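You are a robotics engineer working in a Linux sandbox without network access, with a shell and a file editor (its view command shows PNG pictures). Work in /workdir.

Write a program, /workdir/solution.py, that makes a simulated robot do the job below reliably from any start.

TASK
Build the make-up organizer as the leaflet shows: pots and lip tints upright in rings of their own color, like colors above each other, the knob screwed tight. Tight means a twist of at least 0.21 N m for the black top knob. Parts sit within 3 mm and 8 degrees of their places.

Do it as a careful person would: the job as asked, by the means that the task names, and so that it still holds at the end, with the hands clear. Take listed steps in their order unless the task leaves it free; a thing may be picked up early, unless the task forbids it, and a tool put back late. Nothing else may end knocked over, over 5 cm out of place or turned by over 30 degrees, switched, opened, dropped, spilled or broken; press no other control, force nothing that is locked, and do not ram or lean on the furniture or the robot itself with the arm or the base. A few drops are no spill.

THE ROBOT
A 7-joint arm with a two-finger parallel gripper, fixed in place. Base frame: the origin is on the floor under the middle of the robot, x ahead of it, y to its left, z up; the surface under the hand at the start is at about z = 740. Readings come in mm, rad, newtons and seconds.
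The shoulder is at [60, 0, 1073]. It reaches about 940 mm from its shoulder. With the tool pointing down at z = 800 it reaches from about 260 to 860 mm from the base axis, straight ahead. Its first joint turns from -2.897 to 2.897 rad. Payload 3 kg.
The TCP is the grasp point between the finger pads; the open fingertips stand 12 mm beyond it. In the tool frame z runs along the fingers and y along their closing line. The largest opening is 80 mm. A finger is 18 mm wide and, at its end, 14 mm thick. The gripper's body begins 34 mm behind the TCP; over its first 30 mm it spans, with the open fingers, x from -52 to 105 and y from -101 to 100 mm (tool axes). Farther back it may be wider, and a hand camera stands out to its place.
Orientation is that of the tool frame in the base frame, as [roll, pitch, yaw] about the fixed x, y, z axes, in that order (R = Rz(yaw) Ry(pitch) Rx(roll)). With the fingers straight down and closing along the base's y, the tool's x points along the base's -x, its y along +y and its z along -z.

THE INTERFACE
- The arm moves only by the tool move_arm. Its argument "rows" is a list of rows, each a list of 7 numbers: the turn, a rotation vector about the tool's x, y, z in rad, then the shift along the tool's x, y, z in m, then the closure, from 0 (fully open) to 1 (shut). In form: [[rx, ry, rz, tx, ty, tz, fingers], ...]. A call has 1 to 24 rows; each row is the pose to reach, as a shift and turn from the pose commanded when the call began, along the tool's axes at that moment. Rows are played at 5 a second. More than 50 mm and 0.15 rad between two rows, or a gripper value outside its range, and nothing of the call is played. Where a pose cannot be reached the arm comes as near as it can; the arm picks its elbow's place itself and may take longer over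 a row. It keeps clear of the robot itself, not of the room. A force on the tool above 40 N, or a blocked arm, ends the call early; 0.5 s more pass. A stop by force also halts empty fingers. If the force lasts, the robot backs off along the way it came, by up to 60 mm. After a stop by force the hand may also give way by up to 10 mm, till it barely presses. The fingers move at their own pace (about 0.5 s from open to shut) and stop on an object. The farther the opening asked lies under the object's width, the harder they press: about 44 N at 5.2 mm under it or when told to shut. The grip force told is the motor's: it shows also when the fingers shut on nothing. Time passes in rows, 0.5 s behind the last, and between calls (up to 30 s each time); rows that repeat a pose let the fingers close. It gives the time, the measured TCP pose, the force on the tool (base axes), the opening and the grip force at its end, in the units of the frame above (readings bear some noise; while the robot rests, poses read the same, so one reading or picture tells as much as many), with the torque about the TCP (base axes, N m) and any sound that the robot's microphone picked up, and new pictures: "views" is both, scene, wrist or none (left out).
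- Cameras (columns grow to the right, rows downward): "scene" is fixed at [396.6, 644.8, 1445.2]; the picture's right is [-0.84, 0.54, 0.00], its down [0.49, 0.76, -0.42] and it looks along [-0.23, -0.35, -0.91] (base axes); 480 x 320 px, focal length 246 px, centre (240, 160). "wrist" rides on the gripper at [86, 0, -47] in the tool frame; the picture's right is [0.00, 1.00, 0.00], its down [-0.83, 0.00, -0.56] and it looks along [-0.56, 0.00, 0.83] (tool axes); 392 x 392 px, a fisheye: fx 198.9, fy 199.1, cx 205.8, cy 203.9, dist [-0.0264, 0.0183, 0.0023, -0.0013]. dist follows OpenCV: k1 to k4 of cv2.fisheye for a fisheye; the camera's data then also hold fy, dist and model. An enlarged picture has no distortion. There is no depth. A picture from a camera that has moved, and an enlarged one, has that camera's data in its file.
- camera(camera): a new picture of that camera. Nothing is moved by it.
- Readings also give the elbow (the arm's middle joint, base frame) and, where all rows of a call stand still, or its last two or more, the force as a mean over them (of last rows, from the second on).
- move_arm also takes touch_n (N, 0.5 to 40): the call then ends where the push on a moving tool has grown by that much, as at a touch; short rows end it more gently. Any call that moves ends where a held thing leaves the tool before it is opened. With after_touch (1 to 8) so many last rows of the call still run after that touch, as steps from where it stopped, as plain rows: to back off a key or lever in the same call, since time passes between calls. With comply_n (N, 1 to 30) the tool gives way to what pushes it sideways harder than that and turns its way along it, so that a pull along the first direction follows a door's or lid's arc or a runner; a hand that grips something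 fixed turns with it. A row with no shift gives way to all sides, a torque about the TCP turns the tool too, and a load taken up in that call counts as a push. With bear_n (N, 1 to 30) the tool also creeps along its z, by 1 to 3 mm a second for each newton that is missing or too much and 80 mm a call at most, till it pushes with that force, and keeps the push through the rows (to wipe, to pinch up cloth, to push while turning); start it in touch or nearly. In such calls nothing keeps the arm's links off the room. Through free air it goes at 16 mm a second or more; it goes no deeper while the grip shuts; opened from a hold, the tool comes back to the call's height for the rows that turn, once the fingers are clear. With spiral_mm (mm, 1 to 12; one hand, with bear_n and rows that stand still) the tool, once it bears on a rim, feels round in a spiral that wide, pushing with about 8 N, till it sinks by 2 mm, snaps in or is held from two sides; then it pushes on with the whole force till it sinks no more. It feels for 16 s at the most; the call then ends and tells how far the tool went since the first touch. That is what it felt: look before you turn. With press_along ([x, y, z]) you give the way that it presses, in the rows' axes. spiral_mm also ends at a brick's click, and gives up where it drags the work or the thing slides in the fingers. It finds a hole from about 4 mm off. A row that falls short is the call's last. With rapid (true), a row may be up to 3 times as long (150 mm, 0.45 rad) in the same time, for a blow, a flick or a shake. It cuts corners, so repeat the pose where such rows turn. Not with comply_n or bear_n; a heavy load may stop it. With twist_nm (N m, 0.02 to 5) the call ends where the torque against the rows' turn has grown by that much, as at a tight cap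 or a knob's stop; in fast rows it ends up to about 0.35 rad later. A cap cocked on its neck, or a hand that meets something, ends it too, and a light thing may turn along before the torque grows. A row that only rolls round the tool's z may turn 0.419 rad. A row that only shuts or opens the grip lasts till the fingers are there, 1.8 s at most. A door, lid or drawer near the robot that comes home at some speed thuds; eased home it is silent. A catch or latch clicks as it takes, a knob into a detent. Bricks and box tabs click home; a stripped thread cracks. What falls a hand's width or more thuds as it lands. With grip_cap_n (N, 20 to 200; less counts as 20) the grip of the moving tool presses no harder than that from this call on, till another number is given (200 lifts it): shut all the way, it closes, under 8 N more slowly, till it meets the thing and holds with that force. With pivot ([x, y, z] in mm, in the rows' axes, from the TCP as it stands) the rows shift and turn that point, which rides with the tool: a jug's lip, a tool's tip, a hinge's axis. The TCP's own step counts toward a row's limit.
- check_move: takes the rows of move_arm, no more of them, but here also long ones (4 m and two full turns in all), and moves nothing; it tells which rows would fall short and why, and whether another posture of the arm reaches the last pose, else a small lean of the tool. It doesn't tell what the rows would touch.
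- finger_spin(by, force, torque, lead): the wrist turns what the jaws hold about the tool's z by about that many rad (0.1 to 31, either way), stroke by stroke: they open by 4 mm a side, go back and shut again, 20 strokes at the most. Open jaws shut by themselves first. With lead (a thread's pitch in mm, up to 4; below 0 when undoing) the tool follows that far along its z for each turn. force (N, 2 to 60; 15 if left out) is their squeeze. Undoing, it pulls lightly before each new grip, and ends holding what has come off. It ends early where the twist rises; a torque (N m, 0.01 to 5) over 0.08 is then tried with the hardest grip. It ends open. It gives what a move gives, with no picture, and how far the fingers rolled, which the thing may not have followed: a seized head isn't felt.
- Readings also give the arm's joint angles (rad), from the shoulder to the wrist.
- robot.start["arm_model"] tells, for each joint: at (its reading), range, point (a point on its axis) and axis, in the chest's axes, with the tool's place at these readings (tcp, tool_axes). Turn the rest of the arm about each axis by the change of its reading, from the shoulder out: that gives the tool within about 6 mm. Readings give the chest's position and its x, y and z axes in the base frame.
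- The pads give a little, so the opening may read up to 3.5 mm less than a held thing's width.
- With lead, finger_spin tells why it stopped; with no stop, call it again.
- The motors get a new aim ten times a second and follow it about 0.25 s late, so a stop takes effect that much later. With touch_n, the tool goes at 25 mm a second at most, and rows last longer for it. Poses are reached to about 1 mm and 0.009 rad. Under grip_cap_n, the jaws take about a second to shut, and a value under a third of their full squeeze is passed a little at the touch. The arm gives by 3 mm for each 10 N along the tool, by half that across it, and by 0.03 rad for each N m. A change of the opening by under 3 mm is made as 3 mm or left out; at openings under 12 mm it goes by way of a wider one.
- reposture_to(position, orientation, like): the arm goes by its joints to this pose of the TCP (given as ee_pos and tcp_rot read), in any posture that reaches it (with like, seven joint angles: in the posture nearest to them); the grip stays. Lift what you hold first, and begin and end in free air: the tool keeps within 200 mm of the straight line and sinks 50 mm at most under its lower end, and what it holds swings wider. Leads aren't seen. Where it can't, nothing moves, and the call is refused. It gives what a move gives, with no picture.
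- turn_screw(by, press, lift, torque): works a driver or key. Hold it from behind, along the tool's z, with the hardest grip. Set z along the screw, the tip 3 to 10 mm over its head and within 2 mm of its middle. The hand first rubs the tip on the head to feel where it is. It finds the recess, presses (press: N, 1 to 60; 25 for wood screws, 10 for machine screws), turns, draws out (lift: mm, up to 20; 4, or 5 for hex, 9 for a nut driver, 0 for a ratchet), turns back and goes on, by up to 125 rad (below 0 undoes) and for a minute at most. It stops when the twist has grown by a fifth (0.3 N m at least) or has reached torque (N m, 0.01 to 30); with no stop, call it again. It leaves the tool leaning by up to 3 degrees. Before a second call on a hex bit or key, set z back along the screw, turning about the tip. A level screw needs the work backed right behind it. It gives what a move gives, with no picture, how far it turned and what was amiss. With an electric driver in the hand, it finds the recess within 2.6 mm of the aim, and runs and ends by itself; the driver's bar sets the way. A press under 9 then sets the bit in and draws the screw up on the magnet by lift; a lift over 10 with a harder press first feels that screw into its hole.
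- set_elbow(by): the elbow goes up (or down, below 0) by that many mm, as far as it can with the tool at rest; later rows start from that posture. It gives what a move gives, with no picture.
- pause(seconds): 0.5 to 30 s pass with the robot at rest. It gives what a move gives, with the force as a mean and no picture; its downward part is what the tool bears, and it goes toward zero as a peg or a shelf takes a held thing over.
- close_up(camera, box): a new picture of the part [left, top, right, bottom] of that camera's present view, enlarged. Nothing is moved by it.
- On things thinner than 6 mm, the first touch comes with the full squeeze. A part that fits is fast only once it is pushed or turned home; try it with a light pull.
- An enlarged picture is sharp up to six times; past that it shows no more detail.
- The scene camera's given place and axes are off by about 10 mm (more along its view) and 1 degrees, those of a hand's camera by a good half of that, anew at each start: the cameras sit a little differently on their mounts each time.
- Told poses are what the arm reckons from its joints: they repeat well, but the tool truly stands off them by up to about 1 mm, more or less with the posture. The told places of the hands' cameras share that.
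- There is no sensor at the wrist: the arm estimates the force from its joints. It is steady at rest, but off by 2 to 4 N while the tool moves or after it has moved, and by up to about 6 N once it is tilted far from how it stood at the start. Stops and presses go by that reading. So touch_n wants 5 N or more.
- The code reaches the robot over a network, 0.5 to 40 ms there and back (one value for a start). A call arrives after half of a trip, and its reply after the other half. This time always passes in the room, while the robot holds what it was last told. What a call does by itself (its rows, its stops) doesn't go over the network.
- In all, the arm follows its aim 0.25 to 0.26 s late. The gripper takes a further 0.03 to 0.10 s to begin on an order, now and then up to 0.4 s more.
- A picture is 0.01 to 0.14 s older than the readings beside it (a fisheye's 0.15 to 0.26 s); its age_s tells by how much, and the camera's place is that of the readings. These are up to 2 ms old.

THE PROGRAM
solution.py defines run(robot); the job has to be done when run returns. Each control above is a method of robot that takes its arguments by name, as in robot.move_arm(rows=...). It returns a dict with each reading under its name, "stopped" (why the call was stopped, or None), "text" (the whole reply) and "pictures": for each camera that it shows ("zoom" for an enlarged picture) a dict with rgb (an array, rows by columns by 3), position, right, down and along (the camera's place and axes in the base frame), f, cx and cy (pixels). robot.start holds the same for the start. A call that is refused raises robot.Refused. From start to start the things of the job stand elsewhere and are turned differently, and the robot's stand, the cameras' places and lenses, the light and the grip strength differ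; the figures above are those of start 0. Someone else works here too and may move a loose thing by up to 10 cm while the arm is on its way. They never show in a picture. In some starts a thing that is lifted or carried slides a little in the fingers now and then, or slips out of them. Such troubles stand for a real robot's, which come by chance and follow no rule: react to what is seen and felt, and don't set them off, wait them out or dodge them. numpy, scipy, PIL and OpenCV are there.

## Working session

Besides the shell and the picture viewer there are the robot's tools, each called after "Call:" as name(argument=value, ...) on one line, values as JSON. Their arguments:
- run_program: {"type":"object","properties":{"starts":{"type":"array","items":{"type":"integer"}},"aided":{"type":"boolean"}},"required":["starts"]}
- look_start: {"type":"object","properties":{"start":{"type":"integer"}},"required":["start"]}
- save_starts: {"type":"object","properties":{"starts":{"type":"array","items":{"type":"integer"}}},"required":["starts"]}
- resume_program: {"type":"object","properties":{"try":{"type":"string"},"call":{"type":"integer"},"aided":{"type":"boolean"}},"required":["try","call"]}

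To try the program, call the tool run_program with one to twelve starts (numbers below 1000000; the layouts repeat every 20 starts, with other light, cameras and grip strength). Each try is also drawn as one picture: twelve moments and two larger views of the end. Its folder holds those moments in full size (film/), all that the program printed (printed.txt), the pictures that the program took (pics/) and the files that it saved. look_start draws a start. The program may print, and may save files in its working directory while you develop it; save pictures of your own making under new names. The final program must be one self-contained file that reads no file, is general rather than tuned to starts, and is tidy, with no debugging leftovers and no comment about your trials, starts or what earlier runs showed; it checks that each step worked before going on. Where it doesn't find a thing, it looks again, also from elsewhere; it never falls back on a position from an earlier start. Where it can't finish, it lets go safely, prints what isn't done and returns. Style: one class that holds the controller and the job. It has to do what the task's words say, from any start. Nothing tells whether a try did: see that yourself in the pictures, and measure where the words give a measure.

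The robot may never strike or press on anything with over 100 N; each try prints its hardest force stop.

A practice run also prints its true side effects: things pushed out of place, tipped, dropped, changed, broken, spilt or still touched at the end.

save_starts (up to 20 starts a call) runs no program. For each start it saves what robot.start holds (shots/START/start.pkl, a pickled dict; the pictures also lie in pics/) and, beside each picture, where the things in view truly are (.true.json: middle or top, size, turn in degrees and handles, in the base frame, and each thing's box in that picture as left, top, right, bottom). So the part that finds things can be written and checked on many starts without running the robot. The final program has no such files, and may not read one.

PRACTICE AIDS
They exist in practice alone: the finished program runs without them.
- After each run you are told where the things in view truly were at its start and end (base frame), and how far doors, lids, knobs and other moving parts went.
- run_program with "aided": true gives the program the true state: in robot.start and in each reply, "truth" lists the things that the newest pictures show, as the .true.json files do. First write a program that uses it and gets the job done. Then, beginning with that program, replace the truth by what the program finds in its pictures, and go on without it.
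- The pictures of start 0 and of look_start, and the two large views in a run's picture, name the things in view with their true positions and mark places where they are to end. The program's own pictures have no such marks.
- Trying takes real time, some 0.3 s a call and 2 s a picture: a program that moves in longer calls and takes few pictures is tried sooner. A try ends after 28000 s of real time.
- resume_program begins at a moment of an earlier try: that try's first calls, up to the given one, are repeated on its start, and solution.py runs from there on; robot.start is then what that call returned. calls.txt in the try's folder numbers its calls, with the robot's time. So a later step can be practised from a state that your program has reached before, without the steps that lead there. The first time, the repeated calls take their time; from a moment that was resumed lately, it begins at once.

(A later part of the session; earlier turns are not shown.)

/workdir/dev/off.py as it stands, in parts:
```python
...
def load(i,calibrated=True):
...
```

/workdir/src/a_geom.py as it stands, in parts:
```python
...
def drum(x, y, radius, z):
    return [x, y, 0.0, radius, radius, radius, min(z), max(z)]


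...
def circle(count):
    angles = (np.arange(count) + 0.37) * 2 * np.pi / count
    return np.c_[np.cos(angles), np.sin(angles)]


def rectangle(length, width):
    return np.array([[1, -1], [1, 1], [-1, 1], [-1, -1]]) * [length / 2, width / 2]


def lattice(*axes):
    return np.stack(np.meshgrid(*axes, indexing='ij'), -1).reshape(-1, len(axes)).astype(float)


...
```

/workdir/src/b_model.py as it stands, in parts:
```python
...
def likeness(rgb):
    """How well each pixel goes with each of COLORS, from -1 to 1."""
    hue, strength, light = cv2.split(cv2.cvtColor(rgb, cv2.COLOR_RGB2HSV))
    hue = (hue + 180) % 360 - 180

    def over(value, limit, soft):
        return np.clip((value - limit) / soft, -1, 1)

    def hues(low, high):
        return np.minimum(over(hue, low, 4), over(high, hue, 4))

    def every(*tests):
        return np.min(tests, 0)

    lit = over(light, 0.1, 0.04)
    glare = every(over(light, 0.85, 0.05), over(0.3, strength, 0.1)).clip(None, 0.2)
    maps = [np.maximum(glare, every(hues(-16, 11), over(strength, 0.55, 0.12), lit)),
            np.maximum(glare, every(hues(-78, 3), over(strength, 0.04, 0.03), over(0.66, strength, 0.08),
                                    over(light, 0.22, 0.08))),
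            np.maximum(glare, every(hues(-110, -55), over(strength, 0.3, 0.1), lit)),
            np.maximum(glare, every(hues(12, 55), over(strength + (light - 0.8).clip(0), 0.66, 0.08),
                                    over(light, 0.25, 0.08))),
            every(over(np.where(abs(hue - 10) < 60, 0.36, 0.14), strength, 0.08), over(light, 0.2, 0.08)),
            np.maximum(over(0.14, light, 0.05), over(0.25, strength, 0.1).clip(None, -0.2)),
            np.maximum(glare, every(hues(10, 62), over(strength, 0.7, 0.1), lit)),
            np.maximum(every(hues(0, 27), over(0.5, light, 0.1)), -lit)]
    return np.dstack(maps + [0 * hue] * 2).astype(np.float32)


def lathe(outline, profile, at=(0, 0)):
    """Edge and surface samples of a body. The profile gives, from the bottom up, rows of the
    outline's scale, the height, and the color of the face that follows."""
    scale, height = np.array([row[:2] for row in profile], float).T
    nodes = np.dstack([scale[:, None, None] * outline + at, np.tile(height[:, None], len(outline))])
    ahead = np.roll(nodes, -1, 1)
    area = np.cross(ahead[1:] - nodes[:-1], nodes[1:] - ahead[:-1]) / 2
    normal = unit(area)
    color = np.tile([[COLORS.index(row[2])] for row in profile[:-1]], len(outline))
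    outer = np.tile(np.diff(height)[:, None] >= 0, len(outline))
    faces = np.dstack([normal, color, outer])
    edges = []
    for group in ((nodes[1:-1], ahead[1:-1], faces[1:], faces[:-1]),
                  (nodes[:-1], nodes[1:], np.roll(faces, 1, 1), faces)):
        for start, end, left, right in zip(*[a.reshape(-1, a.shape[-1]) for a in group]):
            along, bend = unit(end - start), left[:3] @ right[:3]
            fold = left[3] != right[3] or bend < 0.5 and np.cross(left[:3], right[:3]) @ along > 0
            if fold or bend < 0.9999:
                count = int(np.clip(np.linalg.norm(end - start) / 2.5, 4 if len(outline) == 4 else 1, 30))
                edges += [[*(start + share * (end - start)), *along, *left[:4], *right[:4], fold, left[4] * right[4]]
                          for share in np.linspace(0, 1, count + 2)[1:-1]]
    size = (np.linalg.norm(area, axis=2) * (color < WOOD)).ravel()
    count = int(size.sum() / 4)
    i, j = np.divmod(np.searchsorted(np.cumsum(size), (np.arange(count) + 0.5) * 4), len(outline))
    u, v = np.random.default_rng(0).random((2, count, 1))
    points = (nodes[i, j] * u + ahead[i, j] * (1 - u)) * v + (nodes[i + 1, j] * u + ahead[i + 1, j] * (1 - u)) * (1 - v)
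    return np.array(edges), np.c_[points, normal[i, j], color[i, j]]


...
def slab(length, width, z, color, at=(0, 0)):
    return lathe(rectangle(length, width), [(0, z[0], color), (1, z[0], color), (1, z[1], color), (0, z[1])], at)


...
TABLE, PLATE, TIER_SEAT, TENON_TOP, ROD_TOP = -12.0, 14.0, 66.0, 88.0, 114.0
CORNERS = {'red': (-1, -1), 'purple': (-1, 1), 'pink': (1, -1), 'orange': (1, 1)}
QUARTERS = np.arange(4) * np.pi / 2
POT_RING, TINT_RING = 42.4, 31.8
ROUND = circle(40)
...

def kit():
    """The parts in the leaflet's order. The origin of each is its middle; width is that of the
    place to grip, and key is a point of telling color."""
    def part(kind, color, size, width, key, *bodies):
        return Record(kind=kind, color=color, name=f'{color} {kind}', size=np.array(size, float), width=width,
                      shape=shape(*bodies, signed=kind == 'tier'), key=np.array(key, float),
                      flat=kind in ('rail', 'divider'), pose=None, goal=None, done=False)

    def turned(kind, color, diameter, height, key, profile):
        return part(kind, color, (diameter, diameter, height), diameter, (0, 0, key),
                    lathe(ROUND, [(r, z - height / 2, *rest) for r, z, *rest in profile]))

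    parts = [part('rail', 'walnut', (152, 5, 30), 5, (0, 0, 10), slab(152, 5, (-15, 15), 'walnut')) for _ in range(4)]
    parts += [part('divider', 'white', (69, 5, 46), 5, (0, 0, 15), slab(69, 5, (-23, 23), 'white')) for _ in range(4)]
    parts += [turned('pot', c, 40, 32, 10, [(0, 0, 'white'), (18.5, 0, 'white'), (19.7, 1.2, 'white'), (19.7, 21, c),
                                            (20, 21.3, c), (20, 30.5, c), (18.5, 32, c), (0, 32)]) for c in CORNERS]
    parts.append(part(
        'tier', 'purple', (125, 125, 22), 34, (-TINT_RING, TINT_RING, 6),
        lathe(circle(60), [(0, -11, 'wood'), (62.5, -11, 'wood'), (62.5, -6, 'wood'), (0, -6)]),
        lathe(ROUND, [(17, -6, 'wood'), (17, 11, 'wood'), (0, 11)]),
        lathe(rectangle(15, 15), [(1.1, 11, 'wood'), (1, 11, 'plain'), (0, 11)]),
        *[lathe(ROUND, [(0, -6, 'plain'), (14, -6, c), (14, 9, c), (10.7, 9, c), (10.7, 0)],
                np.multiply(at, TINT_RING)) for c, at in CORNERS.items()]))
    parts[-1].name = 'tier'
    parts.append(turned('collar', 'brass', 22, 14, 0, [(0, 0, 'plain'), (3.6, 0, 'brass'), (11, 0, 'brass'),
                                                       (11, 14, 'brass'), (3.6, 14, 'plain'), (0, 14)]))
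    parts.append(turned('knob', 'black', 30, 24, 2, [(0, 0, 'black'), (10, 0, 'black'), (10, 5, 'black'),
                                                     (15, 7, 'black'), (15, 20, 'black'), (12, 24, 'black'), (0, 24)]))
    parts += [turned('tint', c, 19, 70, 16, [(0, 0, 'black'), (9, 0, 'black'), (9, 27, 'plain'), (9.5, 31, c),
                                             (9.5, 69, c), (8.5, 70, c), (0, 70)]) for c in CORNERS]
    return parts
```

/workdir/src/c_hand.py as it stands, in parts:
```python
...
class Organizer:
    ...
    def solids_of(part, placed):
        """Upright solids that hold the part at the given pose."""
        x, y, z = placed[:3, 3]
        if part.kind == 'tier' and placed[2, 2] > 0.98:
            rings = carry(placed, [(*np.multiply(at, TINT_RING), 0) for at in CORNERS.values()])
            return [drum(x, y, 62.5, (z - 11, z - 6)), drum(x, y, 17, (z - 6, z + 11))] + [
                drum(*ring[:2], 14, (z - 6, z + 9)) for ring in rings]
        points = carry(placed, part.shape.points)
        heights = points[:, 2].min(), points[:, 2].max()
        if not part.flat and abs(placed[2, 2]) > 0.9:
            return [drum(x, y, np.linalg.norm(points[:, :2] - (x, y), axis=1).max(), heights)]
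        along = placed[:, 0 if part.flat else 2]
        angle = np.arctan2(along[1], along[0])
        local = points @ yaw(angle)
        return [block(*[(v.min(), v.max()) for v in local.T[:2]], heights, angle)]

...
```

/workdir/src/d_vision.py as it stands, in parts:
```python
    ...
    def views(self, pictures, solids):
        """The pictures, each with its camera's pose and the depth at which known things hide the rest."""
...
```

```bash
cd /workdir && cat src/d_vision.py src/e_find.py
```

```text
    # ------------------------------------------------------------ pictures

    def develop(self, shot, wrist=True):
        rgb = shot['rgb'].astype(np.float32) / 255
        axes = Rotation.from_matrix(np.c_[shot['right'], shot['down'], shot['along']]).as_matrix()
        return Record(told=pose(shot['position'], axes), focal=shot['f'], centre=np.array([shot['cx'], shot['cy']]),
                      lab=cv2.GaussianBlur(cv2.cvtColor(rgb, cv2.COLOR_RGB2Lab), (0, 0), 0.7),
                      likeness=likeness(cv2.GaussianBlur(rgb, (0, 0), 0.9)), size=np.array(rgb.shape[1::-1]),
                      tool=self.site @ self.tool() if wrist else None, opening=self.reading['opening'], tweak=np.eye(4))

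    def eye(self, picture):
        """The pose of the camera that took the picture."""
        mount = np.eye(4) if picture.tool is None else self.mount
        return inv(self.site) @ picture.told @ mount @ picture.tweak

    def snap(self, target, radius):
        """An enlarged picture, by the hand camera, of a ball round the target."""
        lens = self.robot.start['pictures']['wrist']
        camera = self.tool() @ pose(CAMERA, np.c_[(0, 1, 0), np.cross(unit(VIEW), (0, 1, 0)), unit(VIEW)]) @ self.mount
        ray = carry(inv(camera), target)
        middle = [lens['cx'], lens['cy']] + lens['f'] * unit(ray[:2]) * np.arccos(unit(ray)[2])
        half = np.clip(lens['f'] * np.arctan2(radius, np.linalg.norm(ray)), 33, 130)
        middle = np.clip(middle, half, np.array(lens['rgb'].shape[1::-1]) - half)
        box = [int(side) for side in (*(middle - half), *(middle + half))]
        return self.develop(self.robot.close_up(camera='wrist', box=box)['pictures']['zoom'])

    def sight(self, picture, points, solids):
        """The share of the way to each point that neither the solids nor the hand block."""
        eye = self.eye(picture)[:3, 3]
        share = free_run(eye, points, solids) if len(solids) else np.full(len(points), np.inf)
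        if picture.tool is not None:
            tool = inv(picture.tool) @ self.site
            share = np.minimum(share, free_run(carry(tool, eye), carry(tool, points), hand_solids(picture.opening)))
        return share

    def views(self, pictures, solids):
        """The pictures, each with its camera's pose and the depth at which known things hide the rest."""
        views = []
        for picture in pictures:
            eye = self.eye(picture)
            rays = (lattice(*[np.arange(2, side + 2, 4) for side in picture.size]) - picture.centre) / picture.focal
            depth = self.sight(picture, carry(eye, np.c_[rays, np.ones(len(rays))]), solids)
            depth = ndimage.minimum_filter(depth.reshape(-(-picture.size // 4)), 1)
            views.append(Record(**vars(picture), eye=eye, depth=depth))
        return views

    @staticmethod
    def sample(view, points, colors):
        """The likeness of the pixels at which the points appear to their colors, and which are in view."""
        local = carry(inv(view.eye), points)
        pixels = local[..., :2] / local[..., 2:].clip(1) * view.focal + view.centre
        seen = ((pixels >= 0) & (pixels < view.size)).all(-1) & (local[..., 2] > 1)
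        u, v = np.moveaxis((pixels * seen[..., None]).astype(int), -1, 0)
        return view.likeness[v, u, colors], seen & (local[..., 2] < view.depth[u // 4, v // 4] + 4)

    # ------------------------------------------------------------ finding by color

    def seeds(self, color, views, axes, count):
        """Points of a lattice that show the color from all sides."""
        points = lattice(*axes)
        values, seen = np.array([self.sample(view, points, COLORS.index(color)) for view in views]).swapaxes(0, 1)
        votes = ((values * seen).sum(0) / (seen.sum(0) + 1)).reshape([len(axis) for axis in axes])
        votes = ndimage.gaussian_filter(votes.clip(0), 1).ravel()
        found = []
        while len(found) < count and votes.max() > 0.06:
            found.append(points[votes.argmax()])
            votes[np.linalg.norm(points - found[-1], axis=1) < 24] = 0
        return found

    def match(self, form, poses, views):
        """For each pose, how well the shape's colors are met on it and missed next to it."""
        points = carry(poses, form.skin[:110])
        normals = form.normals[:110] @ poses[:, :3, :3].swapaxes(1, 2)
        sums = np.zeros((4, len(poses)))
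        for view in views:
            facing = (unit(view.eye[:3, 3] - points) * normals).sum(-1)
            inside, seen = self.sample(view, points, form.colors[:110])
            outside, clear = self.sample(view, points + 5 * normals, form.colors[:110])
            seen, clear = seen * facing.clip(0), clear * (abs(facing) < 0.35)
            sums += [(inside * seen).sum(1), seen.sum(1), (outside.clip(0) * clear).sum(1), clear.sum(1)]
        return sums[0] / (sums[1] + 6) - 0.7 * sums[2] / (sums[3] + 6)

    def search(self, form, poses, views, shift, spin):
        """The best match that a shrinking random search finds from the given poses."""
        for scale in (1, 1, 0.7, 0.5, 0.35, 0.25):
            noise = self.random.normal(size=(2, 70, 3)) * scale
            parents = poses[np.arange(70) % len(poses)]
            poses = np.vstack([poses, pose(parents[:, :3, 3] + noise[0] * shift, turn(noise[1] * spin) @ parents[:, :3, :3])])
            scores = self.match(form, poses, views)
            poses = poses[np.argsort(-scores)[:5]]
        return scores.max(), poses[0]

    # ------------------------------------------------------------ measuring by edges

    def measure(self, picture, form, placed, reach, solids, colored=False):
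        """Looks for the shape's edges within reach of where they are expected. Gives the points, the
        way across each edge, how far that way it was found, its slack, and how many were in view."""
        eye = self.eye(picture)
        points, local = carry(placed, form.points), carry(inv(placed), eye[:3, 3])
        rays = unit(local - form.points)
        left, right = (rays * form.left[:, :3]).sum(1), (rays * form.right[:, :3]).sum(1)
        outline = (left * right < 0) & form.outer
        fold = form.fold & (np.minimum(left, right) > 0.12)
        on_left = np.where(outline, left > 0, form.left[:, 2] > form.right[:, 2])
        inner, outer = [np.where(on_left, a[:, 3], b[:, 3]).astype(int)
                        for a, b in ((form.left, form.right), (form.right, form.left))]
        if form.signed:
            inner = np.where(outline, np.minimum(inner, outer), inner)
        camera = carry(inv(eye), points)
        pixels = camera[:, :2] / camera[:, 2:].clip(1) * picture.focal + picture.centre
        use = (outline & (inner < WOOD) if colored else outline | fold) & (camera[:, 2] > 20)
        use = np.flatnonzero(use & ((pixels > 4) & (pixels < picture.size - 4)).all(1))
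        use = use[self.sight(picture, points[use], solids) > 1]
        if not len(use):
            return Record(points=np.zeros((0, 3)), across=np.zeros((0, 3)), miss=np.zeros(0), slack=np.zeros(0), count=0)
        points, camera, pixels, outline, inner, outer = [a[use] for a in (points, camera, pixels, outline, inner, outer)]
        across = unit(np.cross(form.along[use], rays[use])) * np.where(on_left[use], 1, -1)[:, None] @ placed[:3, :3].T
        slope = (across @ eye[:3, :3])[:, :2]
        normal, scale = unit(slope), picture.focal / camera[:, 2] / np.linalg.norm(slope, axis=1)
        span = np.maximum(reach * scale, 2)
        steps = np.arange(-np.ceil(span.max()) - 3, np.ceil(span.max()) + 3.1, 0.5)
        spots = pixels[:, None] + steps[:, None] * normal[:, None] - 0.5
        profile = sum(cv2.remap(picture.lab, (spots + k * normal[:, None, ::-1] * [1, -1]).astype(np.float32), None,
                                cv2.INTER_LINEAR, borderMode=cv2.BORDER_REPLICATE) for k in (-1, 0, 1)) / 3
        change = profile[:, :-2] - profile[:, 2:]
        if form.signed:
            strength = (change * CONTRAST[np.where(outline, inner, WOOD)][:, None]).sum(2)
            favor = 1
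        else:
            strength = np.linalg.norm(change, axis=2)
            u, v = np.moveaxis(np.clip(spots + 0.5, 0, picture.size - 1).astype(int), -1, 0)
            own = picture.likeness[v, u, inner[:, None]] - ~outline[:, None] * picture.likeness[v, u, outer[:, None]]
            favor = np.exp(0.6 * (np.roll(own, 5, 1) - np.roll(own, -5, 1)))[:, 2:-2]
        before, here, after = strength[:, :-2], strength[:, 1:-1], strength[:, 2:]
        offsets = steps[2:-2] / span[:, None]
        score = ((here >= before) & (here > after) & (here > 1.5) & (abs(offsets) <= 1)) * here * favor * np.exp(-offsets ** 2)
        best = np.arange(len(use)), score.argmax(1)
        shift = steps[2:-2][best[1]] + (before - after)[best] / 4 / np.minimum((before - 2 * here + after)[best], -1e-6)
        found = score[best] > 0
        return Record(points=points[found], across=across[found], miss=(shift / scale)[found],
                      slack=np.hypot(0.35, 0.6 / scale)[found], count=len(use))

    @staticmethod
    def leverage(edges, frame):
        """How a shift along, and a turn about, the axes of the frame moves the edges."""
        across = edges.across @ frame[:3, :3]
        return np.c_[across, np.cross(carry(inv(frame), edges.points), across)]

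    def fit(self, form, start, pictures, solids, freedom, reaches=(3, 2, 1.2, 1), axes=np.eye(3)):
        """Moves the shape onto its edges, held back by its freedom along and about the axes.
        Gives its pose and the share of its edges that the pictures bear out."""
        state, placed = np.zeros(6), start
        for reach in reaches:
            edges = [self.measure(picture, form, placed, reach, solids) for picture in pictures]
            miss, slack = [np.concatenate([getattr(e, name) for e in edges]) for name in ('miss', 'slack')]
            effect = np.vstack([self.leverage(e, pose(placed[:3, 3], axes)) for e in edges]) * freedom
            step = robust_step(effect, miss, state, slack * max(1, reach / 1.2))
            state += step
            shift, spin = (state * freedom).reshape(2, 3) @ axes.T
            placed = pose(start[:3, 3] + shift, turn(spin) @ start[:3, :3])
        return placed, np.exp(-((effect @ step - miss) / slack) ** 2).sum() / (sum(e.count for e in edges) + 10)

    def calibrate(self, pictures):
        """Fits the base's place and the camera's seat on the hand to pictures from several sides."""
        freedom = np.r_[9, 9, 9, 0.003, 0.003, 0.05, 6, 6, 8, 0.01, 0.01, 0.01, [0.3, 0.3, 0.3, 1e-3, 1e-3, 1e-3] * len(pictures)]
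        state, site, mount = np.zeros(len(freedom)), self.site, self.mount
        for reach in (10, 8, 6, 4, 3, 2, 1.5, 1.2, 1.2):
            edges = [self.measure(p, BASE, np.eye(4), reach, BASE_SOLIDS, reach > 3) for p in pictures]
            effect = np.vstack([np.c_[self.leverage(e, np.eye(4)),
                                      np.kron(np.r_[1, np.eye(len(pictures))[k]], -self.leverage(e, self.eye(p)))]
                                for k, (e, p) in enumerate(zip(edges, pictures))]) * freedom
            miss, slack = [np.concatenate([getattr(e, name) for e in edges]) for name in ('miss', 'slack')]
            state += robust_step(effect, miss, state, slack * max(1, reach / 1.2))
            changes = [nudge(x) for x in (state * freedom).reshape(-1, 6)]
            self.set_site(site @ changes[0])
            self.mount = mount @ changes[1]
            for picture, tweak in zip(pictures, changes[2:]):
                picture.tweak = tweak
        return np.exp(-(miss / slack) ** 2).sum() / (sum(e.count for e in edges) + 10)

    # ------------------------------------------------------------ looking

    def look_around(self, target, distance, radius, count, leans=(0, 0.3), but=None, earlier=()):
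        """Pictures of the target from sides that differ as much as reach and room allow."""
        target = np.asarray(target, float)
        rotations = np.array([downward(heading, lean) for heading in np.arange(16) * np.pi / 8 for lean in leans])
        tools = pose(target - rotations @ (distance * VIEW + CAMERA), rotations)
        points = carry(tools, self.load_points(self.opening))
        tools = tools[(self.postures(tools)[1] > 0.2) & (gaps(points, self.obstacles(self.held)).min(1) > 14)
                      & (points[..., 2].min(1) > 78)]
        if not len(tools):
            return self.look_around(target, distance + 50, radius, count, (0.3, 0, -0.3), but) if distance < 420 else []
        eyes = carry(tools, [CAMERA])[:, 0]
        spots = target + lattice((-8, 8), (-8, 8), (0, 8))
        clear = np.array([(free_run(eye, spots, self.obstacles(but)) > 1).mean() for eye in eyes])
        sides = [unit(self.eye(picture)[:3, 3] - target) for picture in earlier]
        pictures = []
        while len(pictures) < count and clear.max() > -1:
            novelty = np.min([np.linalg.norm(unit(eyes - target) - side, axis=1) for side in sides]
                             + [np.full(len(tools), 0.8)], 0)
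            best = np.argmax(2 * clear + novelty - 0.08 * np.array([apart(t, self.aim)[1] for t in tools]))
            clear[best] = -9
            if self.reachable(tools[best]):
                self.travel(tools[best])
                pictures.append(self.snap(target, radius))
                sides.append(unit(eyes[best] - target))
        return pictures

    def spot_base(self, picture, axes):
        """The best match for the base's four rings in one picture, and its score."""
        views = self.views([picture], [])
        key = np.array([*np.multiply(CORNERS['purple'], POT_RING), PLATE])
        results = [(0, None)]
        for seed in self.seeds('purple', views, (*axes, [PLATE]), 8):
            rotations = np.array([yaw(angle) for angle in np.arange(36) * np.pi / 18])
            results.append(self.search(BASE, pose(seed - rotations @ key, rotations), views, (5, 5, 0), (0, 0, 0.08)))
        return max(results, key=lambda result: result[0])

    def find_site(self):
        """Finds the base, then measures its place and the hand camera's seat from close by."""
        room = np.arange(-100, 1000, 6), np.arange(-1000, 1000, 6)
        for azimuth in (None, 0.8, 0, -0.8, 1.6, -1.6):
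            self.set_site(pose((0, 0, 752)))
            self.fixtures, self.mount = [block((-2000, 2000), (-2000, 2000), (-100, 120))], np.eye(4)
            pictures = []
            if azimuth is not None:
                pictures = self.look_around(yaw(azimuth) @ (620, 0, 0), 420, 400, 1, (0.3,))
            pictures.append(self.develop(self.robot.camera(camera='scene')['pictures']['scene'], wrist=False))
            score, found = max((self.spot_base(picture, room) for picture in pictures), key=lambda result: result[0])
            if score < 0.3:
                continue
            self.set_site(self.site @ found)
            self.fixtures = BOARD_SOLIDS + BASE_SOLIDS + self.leaflet(175, 0)
            pictures = self.look_around((0, 0, 20), 310, 160, 1, (0.5, 0.3))
            score, found = self.spot_base(pictures[0], [np.arange(-150, 150, 4)] * 2)
            if score < 0.4:
                continue
            self.set_site(self.site @ found)
            pictures += self.look_around((0, 0, 20), 290, 120, 3, (-0.2, -0.05), earlier=pictures)
            self.calibrate(pictures)
            pictures += self.look_around((0, 0, 20), 260, 120, 3, (0.45, 0.3), earlier=pictures[:1])
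            if self.calibrate(pictures) > 0.45:
                return pictures
        raise RuntimeError('the base was not found')

    @staticmethod
    def leaflet(foot, angle):
        """Steps that cover the leaflet, which leans back behind the board."""
        return [block((foot + 0.55 * z, foot + 400), (-500, 500), (TABLE + z, TABLE + z + 12), angle)
                for z in range(0, 264, 12)]

    def find_leaflet(self, pictures):
        xs, ys = np.arange(165.0, 260), np.arange(-120.0, 121, 10)
        feet = []
        for view in self.views([p for p in pictures if self.eye(p)[0, 3] < 190], self.obstacles()[:-22]):
            white, seen = self.sample(view, lattice(ys, xs, [TABLE]).reshape(len(ys), -1, 3), COLORS.index('white'))
            paper = ndimage.minimum_filter1d(white > 0, 7, origin=-3) & seen
            feet += [(xs[k], y) for k, y, row in zip(paper.argmax(1), ys, seen) if k > 3 and row[:k].all()]
        if len(feet) > 10:
            x, y = np.array(feet).T
            lines = lattice(xs, np.arange(-0.2, 0.2, 0.01))
            foot, slope = lines[(abs(lines[:, :1] + lines[:, 1:] * y - x) < 2).sum(1).argmax()]
            self.fixtures = BOARD_SOLIDS + BASE_SOLIDS + self.leaflet(foot - 2, -slope)

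    def rate(self, part, start, views, solids, reaches=(4, 3, 2, 1.2, 1)):
        """Fits the part from a rough pose, freely and as resting level. Gives the better score and pose."""
        def scored(placed, support):
            points = carry(placed, part.shape.points[::3])
            astray = max(gaps(points, solids).min() - 3, -gaps(points, BOARD_SOLIDS[:2]).min() - 2, 0)
            return (support + self.match(part.shape, placed[None], views)[0]) / 2 - min(astray / 20, 0.3), placed

        score, placed = scored(*self.fit(part.shape, start, views, solids, np.repeat((3, 0.1), 3), reaches))
        axis = abs(placed[2, :3]).argmax()
        if part.flat or axis == 2 and abs(placed[2, 2]) > 0.8:
            level = swing(placed[:3, axis], UP * np.sign(placed[2, axis])) @ placed[:3, :3]
        else:
            axis, level = 0, swing(placed[:3, 2], unit(placed[:3, 2] * (1, 1, 0))) @ placed[:3, :3]
        height = min((ground + part.size[axis] / 2 for ground in (TABLE, 0, PLATE)), key=lambda z: abs(z - placed[2, 3]))
        if abs(height - placed[2, 3]) < 4 and apart(placed, pose(rotation=level))[1] < 0.3:
            resting = scored(*self.fit(part.shape, pose((*placed[:2, 3], height), level), views, solids,
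                                       np.array([3, 3, 0.1, 1e-4, 1e-4, 0.1]), reaches[-3:]))
            return max((score, placed), (resting[0] + 0.06, resting[1]), key=lambda result: result[0])
        return score, placed

    def locate(self, part, pictures, low, high):
        """The best score and pose for the part, lying in any way, between two corners."""
        solids = self.obstacles(part)
        views = self.views(pictures, solids)
        turns = np.array([yaw(angle) for angle in np.arange(16) * np.pi / 8])
        stances = {'tier': [turns], 'collar': [turns[:1], turns @ turn([np.pi / 2, 0, 0])]}.get(
            part.kind, [turns, turns @ turn([np.pi / 2, 0, 0])] + [turn([[np.pi, 0, 0]])] * (not part.flat))
        keys = part.shape.skin[part.shape.colors == COLORS.index(part.color)]
        rough = []
        for seed in self.seeds(part.color, views, [np.arange(a, b, 5) for a, b in zip(low, high)], 6):
            for rotations in stances:
                rotations = rotations[np.arange(128) % len(rotations)]
                shares = self.random.random((128, 1))
                anchors = self.random.choice(keys, 128) * shares + keys.mean(0) * (1 - shares)
                poses = pose(seed - (rotations @ anchors[..., None])[..., 0], rotations)
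                poses = poses[np.argsort(-self.match(part.shape, poses, views))[:7]]
                spin = np.array([0.3, 0.3, 1]) * min(0.25, 8 / part.size.max())
                rough.append(self.search(part.shape, poses, views, 3, spin))
        rough.sort(key=lambda result: -result[0])
        return max([(0, None)] + [self.rate(part, placed, views, solids) for score, placed in rough[:5] if score > 0.1],
                   key=lambda result: result[0])
```

```bash
cd /workdir; cat dev/off.py; cat dev/x6.py; cat tmp/t2.py
```

```text
import pickle,sys,glob,time
sys.path.insert(0,'/workdir')
exec(''.join(open(f).read() for f in sorted(glob.glob('/workdir/src/*.py'))))
np.set_printoptions(precision=2,suppress=True,linewidth=170)
def load(i,calibrated=True):
    S,st,B=pickle.load(open(f'/workdir/data/s{i}.pkl','rb')); o=Organizer(Record(start=st)); P={}
    for p in S:
        if p['box'] is None: continue
        q=o.develop(p); q.tool=p['T']; q.opening=80; q.rgb=p['rgb']; P[p['name']]=q
    o.set_site(B); o.fixtures=BOARD_SOLIDS+BASE_SOLIDS
    if calibrated:
        o.quality=o.calibrate([P[n] for n in('a_0','b_0','c_0','d_0')])
    return o,P,st,B
def draw(o,p,items,solids=(),sc=2,reach=1.5,rgb=None):
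    im=cv2.resize((p.rgb if rgb is None else rgb)[:,:,::-1],None,fx=sc,fy=sc,interpolation=cv2.INTER_CUBIC); E=inv(o.eye(p))
    for form,T in items:
        e=o.measure(p,form,T,reach,solids)
        for X,col in((e.points,(0,255,0)),(e.points+e.across*e.miss[:,None],(255,255,0))):
            c=carry(E,X); u=(c[:,:2]/c[:,2:]*p.focal+p.centre)*sc
            for a,b in u.astype(int): cv2.circle(im,(a,b),1 if col[0]==0 else 0,col,-1)
    return im
def mont(ims,cols,out='/workdir/tmp/a.png'):
    ims=list(ims)
    while len(ims)%cols: ims.append(ims[0]*0)
    cv2.imwrite(out,np.vstack([np.hstack(ims[k:k+cols]) for k in range(0,len(ims),cols)]))
def revive(p):
    rgb=p.rgb.astype(np.float32)/255
    p.lab=cv2.GaussianBlur(cv2.cvtColor(rgb,cv2.COLOR_RGB2Lab),(0,0),0.7); p.likeness=likeness(cv2.GaussianBlur(rgb,(0,0),0.9)); return p
def blank(site,mount):
    o=Organizer(Record(start=pickle.load(open('/workdir/data/s0.pkl','rb'))[1])); o.set_site(site); o.mount=mount; o.fixtures=BOARD_SOLIDS+BASE_SOLIDS; return o
def part_of(o,name): return [p for p in o.parts if p.name==name][0]
import pickle,time
def run(robot):
    o=Organizer(robot); np.set_printoptions(precision=2,suppress=True)
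    dev=o.develop
    def develop(shot,wrist=True):
        p=dev(shot,wrist); p.rgb=shot['rgb']; return p
    o.develop=develop
    print(robot.check_move(rows=[[0,0,0,0,0,.05,0]])); print(robot.check_move(rows=[[0,0,0,0,0,.05,0],[0,0,0,-1.,0,.05,0]]))
    t=time.time(); P=o.find_site(); print(time.time()-t,o.reading['t'],o.site[:3,3],turn_of(o.site[:3,:3])*1e3,o.mount[:3,3],turn_of(o.mount[:3,:3])*1e3)
    o.find_leaflet(P); print(o.fixtures[-22])
    out={'cal':P}
    for n,t in (('pot',(-137.4,-318.2,4)),('tint',(-178.5,-143.5,22)),('lying',(-214.3,-95.8,-3)),('collar',(128.3,.4,7)),('knob',(151.8,100.5,12)),('tier',(82.3,-188.9,11))):
        out[n]=o.look_around(t,230,{'tier':72,'tint':42,'lying':42}.get(n,30),3,(-.45,-.3))+o.look_around(t,200,{'tier':72,'tint':42,'lying':42}.get(n,30),2,(.3,))
        out[n]+=o.look_around((t[0],t[1],t[2]),200,{'tier':72,'tint':42,'lying':42}.get(n,30),0)
    for v in out.values():
        for p in v: del p.lab,p.likeness
    pickle.dump((out,o.site,o.mount),open('shots.pkl','wb'))
exec(open('/workdir/dev/off.py').read())
out,site,mount=pickle.load(open('runs/015_start0/shots.pkl','rb')); o=blank(site,mount); ims=[]; res={}
for n,name,t in (('pot','red pot',(-137.4,-318.2,4)),('tint','red tint',(-178.5,-143.5,22)),('lying','pink tint',(-214.3,-95.8,-3)),('collar','brass collar',(128.3,.4,7)),('knob','black knob',(151.8,100.5,12)),('tier','tier',(82.3,-188.9,11))):
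    P=[revive(p) for p in out[n]]; part=part_of(o,name); t0=time.time(); t=np.array(t)
    s,T=o.locate(part,P,t-(60,60,20),t+(60,60,45)); res[n]=T
    print(n,round(s,2),T[:3,3],T[:3,2],round(time.time()-t0,1))
    ims+=[draw(o,p,[(part.shape,T)],sc=1.33) for p in (P[0],P[1],P[3])]
pickle.dump(res,open('tmp/res.pkl','wb'))
mont(ims[:9],3); mont(ims[9:],3,'tmp/b.png')
```

```bash
cd /workdir && cat tmp/t3.py; ls data runs | head -80; nproc; free -g; python -c "
import pickle
S,st,B=pickle.load(open('data/s0.pkl','rb'))
print([ (p['name'],p['box']) for p in S]); print(S[0].keys()); print(st.keys()); print(st['truth'][:3])"
```

```text
exec(open('/workdir/dev/off.py').read())
out,site,mount=pickle.load(open('runs/015_start0/shots.pkl','rb')); o=blank(site,mount); res=pickle.load(open('tmp/res.pkl','rb')); ims=[]
res['collar']=pose((128.3,.4,7)); res['knob']=pose((151.8,100.5,12))
def go(names,H,prof,fix):
    prof=[list(r) for r in prof]; P=[revive(p) for n in names for p in out[n]]; own=[n for n in names for p in out[n]]; T={n:res[n] for n in names}
    for it,reach in enumerate((3,2.5,2,1.5,1,1,.8,.8)):
        form=shape(lathe(circle(60),[(r[0],r[1]-H/2,*r[2:]) for r in prof])); N=np.array([r[:2] for r in prof],float)-[0,H/2]; J=[];M=[];S=[]
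        for k,(p,n) in enumerate(zip(P,own)):
            e=o.measure(p,form,T[n],reach,[]); L=carry(inv(T[n]),e.points); A=e.across@T[n][:3,:3]; rz=np.c_[np.hypot(L[:,0],L[:,1]),L[:,2]]
            d=N[1:]-N[:-1]; s=(((rz[:,None]-N[:-1])*d).sum(2)/(d*d).sum(1)).clip(0,1); i=np.linalg.norm(N[:-1]+s[...,None]*d-rz[:,None],axis=2).argmin(1); s=s[np.arange(len(i)),i]
            W=np.eye(len(N))[i]*(1-s[:,None])+np.eye(len(N))[i+1]*s[:,None]
            J.append(np.c_[W*(A[:,:2]*unit(L[:,:2])).sum(1)[:,None]*.7,W*A[:,2:]*np.where([j in fix for j in range(len(N))],1e-3,.7),np.kron(np.eye(len(names))[names.index(n)],o.leverage(e,T[n])*[2,2,2,.01,.01,.01]),np.kron(np.eye(len(P))[k],-o.leverage(e,o.eye(p))[:,:2]*.3)]); M.append(e.miss); S.append(e.slack*.5)
        J=np.vstack(J);M=np.concatenate(M);x=robust_step(J,M,np.zeros(J.shape[1]),np.concatenate(S)*max(1,reach))
        for j,r in enumerate(prof):
            if r[0]>0: r[0]+=x[j]*.7
            if j not in fix: r[1]+=x[len(N)+j]*.7
        x=x[2*len(N):]
        for k,n in enumerate(names): T[n]=T[n]@nudge(x[6*k:6*k+6]*[2,2,2,.01,.01,.01])
        for k,p in enumerate(P): p.tweak=p.tweak@pose((*x[6*len(names)+2*k:][:2]*.3,0))
    print(names,np.median(abs(M)).round(3),[(round(float(r[0]),2),round(float(r[1]),2)) for r in prof],[(t[:3,3],t[:3,2]) for t in T.values()])
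    ims.extend(draw(o,P[k],[(form,T[own[k]])],sc=1) for k in (0,2))
c='red'
go(['pot'],32,[(0,0,'white'),(18.5,0,'white'),(19.8,1.2,'white'),(19.8,19,c),(19.8,30.5,c),(18.5,32,c),(0,32)],(0,1,5,6))
go(['tint'],70,[(0,0,'black'),(8,0,'black'),(9,1,'black'),(9,26,'plain'),(9.1,31,c),(9.1,69,c),(8,70,c),(0,70)],(0,1,6,7))
c='pink'
go(['lying'],70,[(0,0,'black'),(8,0,'black'),(9,1,'black'),(9,26,'plain'),(9.1,31,c),(9.1,69,c),(8,70,c),(0,70)],(0,1,6,7))
go(['collar'],14,[(0,0,'plain'),(3.6,0,'brass'),(11,0,'brass'),(11,14,'brass'),(3.6,14,'plain'),(0,14)],(0,1,2))
go(['knob'],24,[(0,0,'black'),(11,0,'black'),(11,3,'black'),(15,6,'black'),(15,20,'black'),(13,22.5,'black'),(8,24,'black'),(0,24)],(0,1,6,7))
mont(ims,4)
# tier
P=[revive(p) for p in out['tier']]; T=res['tier']; d=dict(R=62.5,zp=-6,hr=17,hz=11,sq=15,c=31.8,ro=14,ri=10.7,zr=9)
def form(d):
    g=Record(**d); return shape(lathe(circle(60),[(0,-11,'wood'),(g.R,-11,'wood'),(g.R,g.zp,'wood'),(0,g.zp)]),lathe(ROUND,[(g.hr,g.zp,'wood'),(g.hr,g.hz,'wood'),(0,g.hz)]),lathe(rectangle(g.sq,g.sq),[(1.1,g.hz,'wood'),(1,g.hz,'plain'),(0,g.hz)]),*[lathe(ROUND,[(0,g.zp,'plain'),(g.ro,g.zp,c),(g.ro,g.zr,c),(g.ri,g.zr,c),(g.ri,0)],np.multiply(at,g.c)) for c,at in CORNERS.items()],signed=True)
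from scipy.spatial import cKDTree
for reach in (2.5,2,1.5,1,1,.8):
    F=form(d); tr=cKDTree(F.points); D=[]
    for k in d:
        G=form({**d,k:d[k]+.001}); D.append((G.points[cKDTree(G.points).query(F.points)[1]]-F.points)/.001*(k!='hz'))
    D=np.stack(D,-1); D[abs(D).max((1,2))>3]=0; J=[];M=[]
    for k,p in enumerate(P):
        e=o.measure(p,F,T,reach,[]); i=tr.query(carry(inv(T),e.points))[1]
        J.append(np.c_[np.einsum('ni,nik->nk',e.across@T[:3,:3],D[i]),o.leverage(e,T)*[2,2,2,.01,.01,.01],np.kron(np.eye(len(P))[k],-o.leverage(e,o.eye(p))[:,:2]*.3)]); M.append(e.miss)
    J=np.vstack(J);M=np.concatenate(M);x=robust_step(J,M,np.zeros(J.shape[1]),.25*max(1,reach))
    for j,k in enumerate(d): d[k]+=x[j]
    T=T@nudge(x[9:15]*[2,2,2,.01,.01,.01])
    for k,p in enumerate(P): p.tweak=p.tweak@pose((*x[15+2*k:][:2]*.3,0))
print({k:round(float(v),2) for k,v in d.items()},T[:3,3],np.median(abs(M)))
data:
s0.pkl
s1.pkl
s10.pkl
s11.pkl
s12.pkl
s13.pkl
s14.pkl
s15.pkl
s16.pkl
s17.pkl
s18.pkl
s19.pkl
s2.pkl
s3.pkl
s4.pkl
s5.pkl
s6.pkl
s7.pkl
s8.pkl
s9.pkl

runs:
002_start6
003_start0
004_start0
005_start0
006_start0
006_start1
006_start2
006_start3
006_start4
006_start5
006_start6
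006_start7
006_start8
006_start9
007_start10
007_start11
007_start12
007_start13
007_start14
007_start15
007_start16
007_start17
007_start18
007_start19
008_start0
009_start0
010_start0
011_start0
012_start0
013_start0
014_start0
015_start0
2
               total        used        free      shared  buff/cache   available
Mem:               3           0           3           0           0           3
Swap:              0           0           0
[('a', None), ('a_0', [np.float64(131.18151963984712), np.float64(128.80964052800977), np.float64(281.1815196398471), np.float64(278.80964052800977)]), ('a_1', [np.float64(115.94454345249423), np.float64(180.96566927962982), np.float64(295.94454345249426), np.float64(360.9656692796298)]), ('b', None), ('b_0', [np.float64(130.893779574711), np.float64(128.38865273800445), np.float64(280.893779574711), np.float64(278.38865273800445)]), ('b_1', [np.float64(220.54056407574166), np.float64(126.88108611343131), np.float64(360.54056407574166), np.float64(266.8810861134313)]), ('c', None), ('c_0', [np.float64(130.7086226040725), np.float64(128.16733594753654), np.float64(280.7086226040725), np.float64(278.16733594753657)]), ('c_1', [np.float64(50.75250598210694), np.float64(126.85561754505045), np.float64(190.75250598210692), np.float64(266.85561754505045)]), ('d', None), ('d_0', [np.float64(131.08628361805611), np.float64(128.47488636535846), np.float64(281.0862836180561), np.float64(278.47488636535843)]), ('e', None), ('e_0', [np.float64(95.63650181464217), np.float64(92.95429641159473), np.float64(315.6365018146422), np.float64(312.9542964115947)]), ('f', None), ('f_0', [np.float64(95.90082285523496), np.float64(93.2986863266016), np.float64(315.900822855235), np.float64(313.29868632660157)]), ('g', None), ('g_0', [np.float64(95.7472482373193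), np.float64(92.39658382712938), np.float64(315.7472482373193), np.float64(312.39658382712935)])]
dict_keys(['position', 'right', 'down', 'along', 'f', 'cx', 'cy', 'fy', 'dist', 'model', 'age_s', 'rgb', 'T', 'box', 'name', 'q'])
dict_keys(['stopped', 'text', 't', 'ee_pos', 'tcp_rot', 'wrist_force', 'torque', 'opening', 'finger_force', 'joint angles', 'elbow', 'chest position', 'chest axes', 'truth', 'pictures', 'arm_model'])
[{'name': 'long side rail', 'centre': [297.0, 651.0, 767.0], 'size': [152.0, 5.0, 30.0], 'yaw': 45.0, 'tilt': 0, 'foot_top_z': [752.0, 782.0]}, {'name': 'white divider', 'centre': [187.0, 541.0, 775.0], 'size': [69.0, 5.0, 46.0], 'yaw': 45.0, 'tilt': 0, 'foot_top_z': [752.0, 798.0]}, {'name': 'long side rail', 'centre': [322.0, 626.0, 767.0], 'size': [152.0, 5.0, 30.0], 'yaw': 45.0, 'tilt': 0, 'foot_top_z': [752.0, 782.0]}]
```

```bash
cd /workdir && cat dev/e3.py; cat dev/xl.py; cat dev/x3.py | head -80
```

```text
def run(robot):
    a=Arm(robot); B,yaw=board_from_truth(robot.start['truth']); B=B@pose([-65.5,-198,0],np.eye(3))
    def view(name,tgt,dist,psi,lean,zooms):
        R=down(yaw+psi,lean); X=(B@[*tgt,1])[:3]
        p=X-dist*(R@[-0.56,0,0.83])-R@[86,0,-47]
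        r=a.go(pose(p,R),hold=2)
        if np.abs(a.err()[0]).max()>2: print(name,a.err(),r['joint angles']); a.cmd=a.meas()
        pic=a.shot(name)
        for i,(t,h) in enumerate(zooms):
            u=np.clip(project(pic,(B@[*t,1])[:3])[0],h,392-h)
            z=a.shot(name+'_%d'%i,[u[0]-h,u[1]-h,u[0]+h,u[1]+h])
    C=(0,0,20)
    view('a',C,290,0,0.25,[(C,75),((140,0,0),90)])
    view('b',C,290,-np.pi/2,0,[(C,75),((140,0,0),70)])
    view('c',C,290,np.pi/2,0,[(C,75),((140,0,0),70)])
    view('d',C,290,np.pi*0.9,-0.1,[(C,75)])
    view('e',(-100,-230,0),300,np.pi/2,0.2,[((-100,-230,0),110)])
    view('f',(-100,-230,0),300,0,0.3,[((-100,-230,0),110)])
    view('g',(-150,100,0),300,0,0.4,[((-150,100,0),110)])
    pickle.dump((a.shots,robot.start,B),open('shots.pkl','wb'))
import pickle
class X:
    def __init__(s,robot,x,B):
        s.r=robot; s.last=robot.start; s.site=B@nudge(x[6:12]); s.mount=nudge(x[:6]); s.aim=s.tool(); s.op=80; s.shots=[]
    def tool(s): return inv(s.site)@pose(s.last['ee_pos'],Rotation.from_euler('xyz',s.last['tcp_rot']).as_matrix())
    def play(s,Ts,**kw):
        while Ts:
            part,Ts=Ts[:20],Ts[20:]; rows=[]; A=s.aim
            for T in part:
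                D=inv(s.aim)@T; rows.append([float(v) for v in (*turn_of(D[:3,:3]),*D[:3,3]/1000,1-s.op/80)])
            s.last=s.r.move_arm(rows=rows,views='none',**kw); s.aim=part[-1]
            if not s.last['stopped'] and np.linalg.norm(s.tool()[:3,3]-s.aim[:3,3])>8: print(s.last['text']); raise SystemExit
            if s.last['stopped']: 
                print('STOP',s.last['stopped'][:30]); T=s.tool(); k=int(s.last['stopped'].split('row ')[1].split(':')[0])-1
                d=unit(part[-1][:3,3]-A[:3,3]); s.aim=pose(A[:3,3]+d*((T[:3,3]-A[:3,3])@d),part[min(k,len(part)-1)][:3,:3]); return True
    def go(s,T,op=None,step=45,hold=0,**kw):
        if op is not None: s.op=op
        A=s.aim; w=turn_of(T[:3,:3]@A[:3,:3].T); d=T[:3,3]-A[:3,3]
        n=max(1,int(np.ceil(max(np.linalg.norm(d)/step,np.linalg.norm(w)/.14))))
        return s.play([pose(A[:3,3]+d*k/n,turn(w*k/n)@A[:3,:3]) for k in range(1,n+1)]+[T]*hold,**kw)
    def up(s,dz,**kw): return s.go(pose(s.aim[:3,3]+[0,0,dz],s.aim[:3,:3]),**kw)
    def head(s): return wrap(np.arctan2(s.aim[1,0],s.aim[0,0]),np.pi/4)
    def over(s,T,z=230,op=None):
        s.go(pose([*s.aim[:2,3],z],s.aim[:3,:3]))
        h=lambda R:wrap(np.arctan2(R[1,1],R[0,1])-np.pi/2,np.pi/4)
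        a,b=h(s.aim),h(T)
        if abs(a-b)>2.5: s.go(pose([*(s.aim[:2,3]+T[:2,3])/2,z],downward((a+b)/2)))
        s.go(pose([*T[:2,3],z],T[:3,:3]),op=op); s.go(T,hold=2)
    def say(s,m):
        T=s.tool(); l=s.last
        print(m,'t%.1f'%l['t'],'p',T[:3,3].round(2),'e',(T[:3,3]-s.aim[:3,3]).round(2),(turn_of(T[:3,:3]@s.aim[:3,:3].T)*1e3).round(1),'F',(np.array(l['wrist_force'])@s.site[:3,:3]).round(1),'M',l['torque'],'op',l['opening'],l['finger_force'],l.get('sound',''))
    def shot(s,name,box=None):
        r=s.r.camera(camera='wrist') if box is None else s.r.close_up(camera='wrist',box=[int(b) for b in box])
        p=dict(r['pictures']['wrist' if box is None else 'zoom']); p.update(T=s.tool(),name=name,box=box,site=s.site,mount=s.mount,op=s.last['opening'])
        s.shots.append(p); cv2.imwrite(name+'.png',p['rgb'][:,:,::-1]); return p
    def save(s): pickle.dump(s.shots,open('shots.pkl','wb'))
def run(robot):
    a=X(robot,X0,B0); H=np.pi/2; t=14; Z=[110,110,300,300]; Z2=[150,200,260,310]
    p=carry(inv(a.site),[498,525,759]); print(p)
    a.over(pose([p[0],p[1],15+50],downward(H)),z=190,op=32); a.shot('collar_pre',Z)
    a.up(-50,hold=1,touch_n=8); a.go(a.aim,op=0,hold=2); a.say('grip'); a.up(45,step=15); a.shot('collar_up',Z2)
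    a.over(pose([0,0,114+15+3],downward(0)),z=190); a.say('hover'); a.shot('collar',Z); a.shot('collar_z',Z2)
    a.up(-31,step=3,touch_n=8,hold=1); a.say('in'); a.go(a.aim,op=32,hold=1); a.say('open'); a.up(50,hold=1);  a.shot('collar_on',Z)
    a.over(pose([151.8,100.5,18+50],downward(H/2)),z=190,op=50)
    a.up(-50,hold=1,touch_n=8); a.go(a.aim,op=0,hold=2); a.say('grip'); a.up(45,step=15)
    a.over(pose([0,0,114+18+4],downward(0)),z=190); a.say('hover'); a.shot('knob',Z); a.shot('knob_z',Z2)
    a.up(-14,step=2,touch_n=6,hold=1); a.say('in'); a.shot('knob_in',Z2)
    for k in range(3):
        a.last=robot.finger_spin(by=12,force=20,torque=.3,lead=1.0); print(a.last['text']); a.aim=a.tool(); a.say('spun'); a.shot('spun%d'%k,[130,150,280,300])
    a.save()
```

```bash
cd /workdir && python - <<'E'
import re
s=open('src/b_model.py').read()
s=s.replace("outer = np.tile(np.diff(height)[:, None] >= 0, len(outline))","outer = np.tile(np.diff(height)[:, None] > -1e-6, len(outline))")
s=s.replace("POT_RING, TINT_RING = 42.4, 31.8","POT_RING, TINT_RING = 42.4, 32.0")
i=s.index("def kit():")
s=s[:i]+'''def kit():
    """The parts in the leaflet's order. The origin of each is its middle; width is that of the place to grip."""
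    def part(kind, color, size, width, *bodies):
        return Record(kind=kind, color=color, name=f'{color} {kind}', size=np.array(size, float), width=width,
                      shape=shape(*bodies, signed=kind == 'tier'), flat=kind in ('rail', 'divider'),
                      pose=None, seen=None, goal=None, done=False)

    def turned(kind, color, diameter, height, profile):
        return part(kind, color, (diameter, diameter, height), diameter,
                    lathe(ROUND, [(r, z - height / 2, *rest) for r, z, *rest in profile]))

    parts = [part('rail', 'walnut', (152, 5, 30), 5, slab(152, 5, (-15, 15), 'walnut')) for _ in range(4)]
    parts += [part('divider', 'white', (69, 5, 46), 5, slab(69, 5, (-23, 23), 'white')) for _ in range(4)]
    parts += [turned('pot', c, 40, 32, [(0, 0, 'white'), (18.2, 0, 'white'), (20, 1.8, 'white'), (20, 19.5, c),
                                        (20, 31, c), (19.2, 32, c), (0, 32)]) for c in CORNERS]
    parts.append(part(
        'tier', 'purple', (125, 125, 22), 33.4,
        lathe(circle(60), [(0, -11, 'wood'), (62.5, -11, 'wood'), (62.5, -7, 'wood'), (0, -7)]),
        lathe(ROUND, [(16.7, -7, 'wood'), (16.7, 11, 'wood'), (0, 11)]),
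        lathe(rectangle(15.2, 15.2), [(1.1, 11, 'wood'), (1, 11, 'plain'), (0, 11)]),
        *[lathe(ROUND, [(0, -7, 'plain'), (13.5, -7, c), (13.5, 7.2, c), (10.3, 7.2, c), (10.3, 0)],
                np.multiply(at, TINT_RING)) for c, at in CORNERS.items()]))
    parts[-1].name = 'tier'
    parts.append(turned('collar', 'brass', 22, 14, [(0, 0, 'plain'), (3.5, 0, 'brass'), (11, 0, 'brass'),
                                                    (11, 14, 'brass'), (3.5, 14, 'plain'), (0, 14)]))
    parts.append(turned('knob', 'black', 30, 24, [
        (0, 0, 'black'), (11.7, 0, 'black'), (11.7, 3, 'black'), (15, 5.5, 'black'), (15, 18.7, 'black'),
        (14.3, 19.9, 'black'), (7.4, 24, 'black'), (0, 24)]))
    parts += [turned('tint', c, 19, 70, [(0, 0, 'black'), (8.2, 0, 'black'), (9.45, 1.3, 'black'), (9.45, 26.2, 'plain'),
                                         (9.5, 31.1, c), (9.5, 69, c), (8.3, 70, c), (0, 70)]) for c in CORNERS]
    return parts
'''
s=s.replace("""            np.maximum(over(0.14, light, 0.05), over(0.25, strength, 0.1).clip(None, -0.2)),""",
"""            np.max([over(0.14, light, 0.05), over(0.25, strength, 0.1).clip(None, -0.2),
                    every(hues(-180, -60), over(0.4, strength, 0.1), over(0.5, light, 0.1)).clip(None, 0.5)], 0),""")
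open('src/b_model.py','w').write(s)
s=open('src/c_hand.py').read()
s=s.replace("""[drum(x, y, 62.5, (z - 11, z - 6)), drum(x, y, 17, (z - 6, z + 11))] + [
                drum(*ring[:2], 14, (z - 6, z + 9)) for ring in rings]""","""[drum(x, y, 62.5, (z - 11, z - 7)), drum(x, y, 16.7, (z - 7, z + 11))] + [
                drum(*ring[:2], 13.5, (z - 7, z + 7.2)) for ring in rings]""")
open('src/c_hand.py','w').write(s)
s=open('src/d_vision.py').read()
s=s.replace("""            depth = ndimage.minimum_filter(depth.reshape(-(-picture.size // 4)), 1)
            views.append(Record(**vars(picture), eye=eye, depth=depth))""","""            views.append(Record(**vars(picture), eye=eye, depth=depth.reshape(-(-picture.size // 4))))""")
open('src/d_vision.py','w').write(s)
s=open('src/e_find.py').read()
s=s.replace("lattice(ys, xs, [TABLE]).reshape(len(ys), -1, 3)","lattice(xs, ys, [TABLE]).reshape(len(xs), -1, 3).swapaxes(0, 1)")
open('src/e_find.py','w').write(s)
E
python tmp/t2.py
```

```text
pot 0.66 [-137.4  -318.47    3.49] [ 0. -0.  1.] 2.6
tint 0.77 [-179.4  -143.49   22.73] [0. 0. 1.] 2.5
lying 0.56 [-215.27  -96.99   -2.44] [-1.   -0.02 -0.  ] 2.6
collar 0.14 [128.55   1.89 -10.86] [-0.72 -0.69 -0.11] 1.4
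knob 0.51 [152.07 102.54  11.93] [-0.  0.  1.] 2.4
tier 0.51 [  81.86 -188.85   11.12] [-0. -0.  1.] 0.9
```

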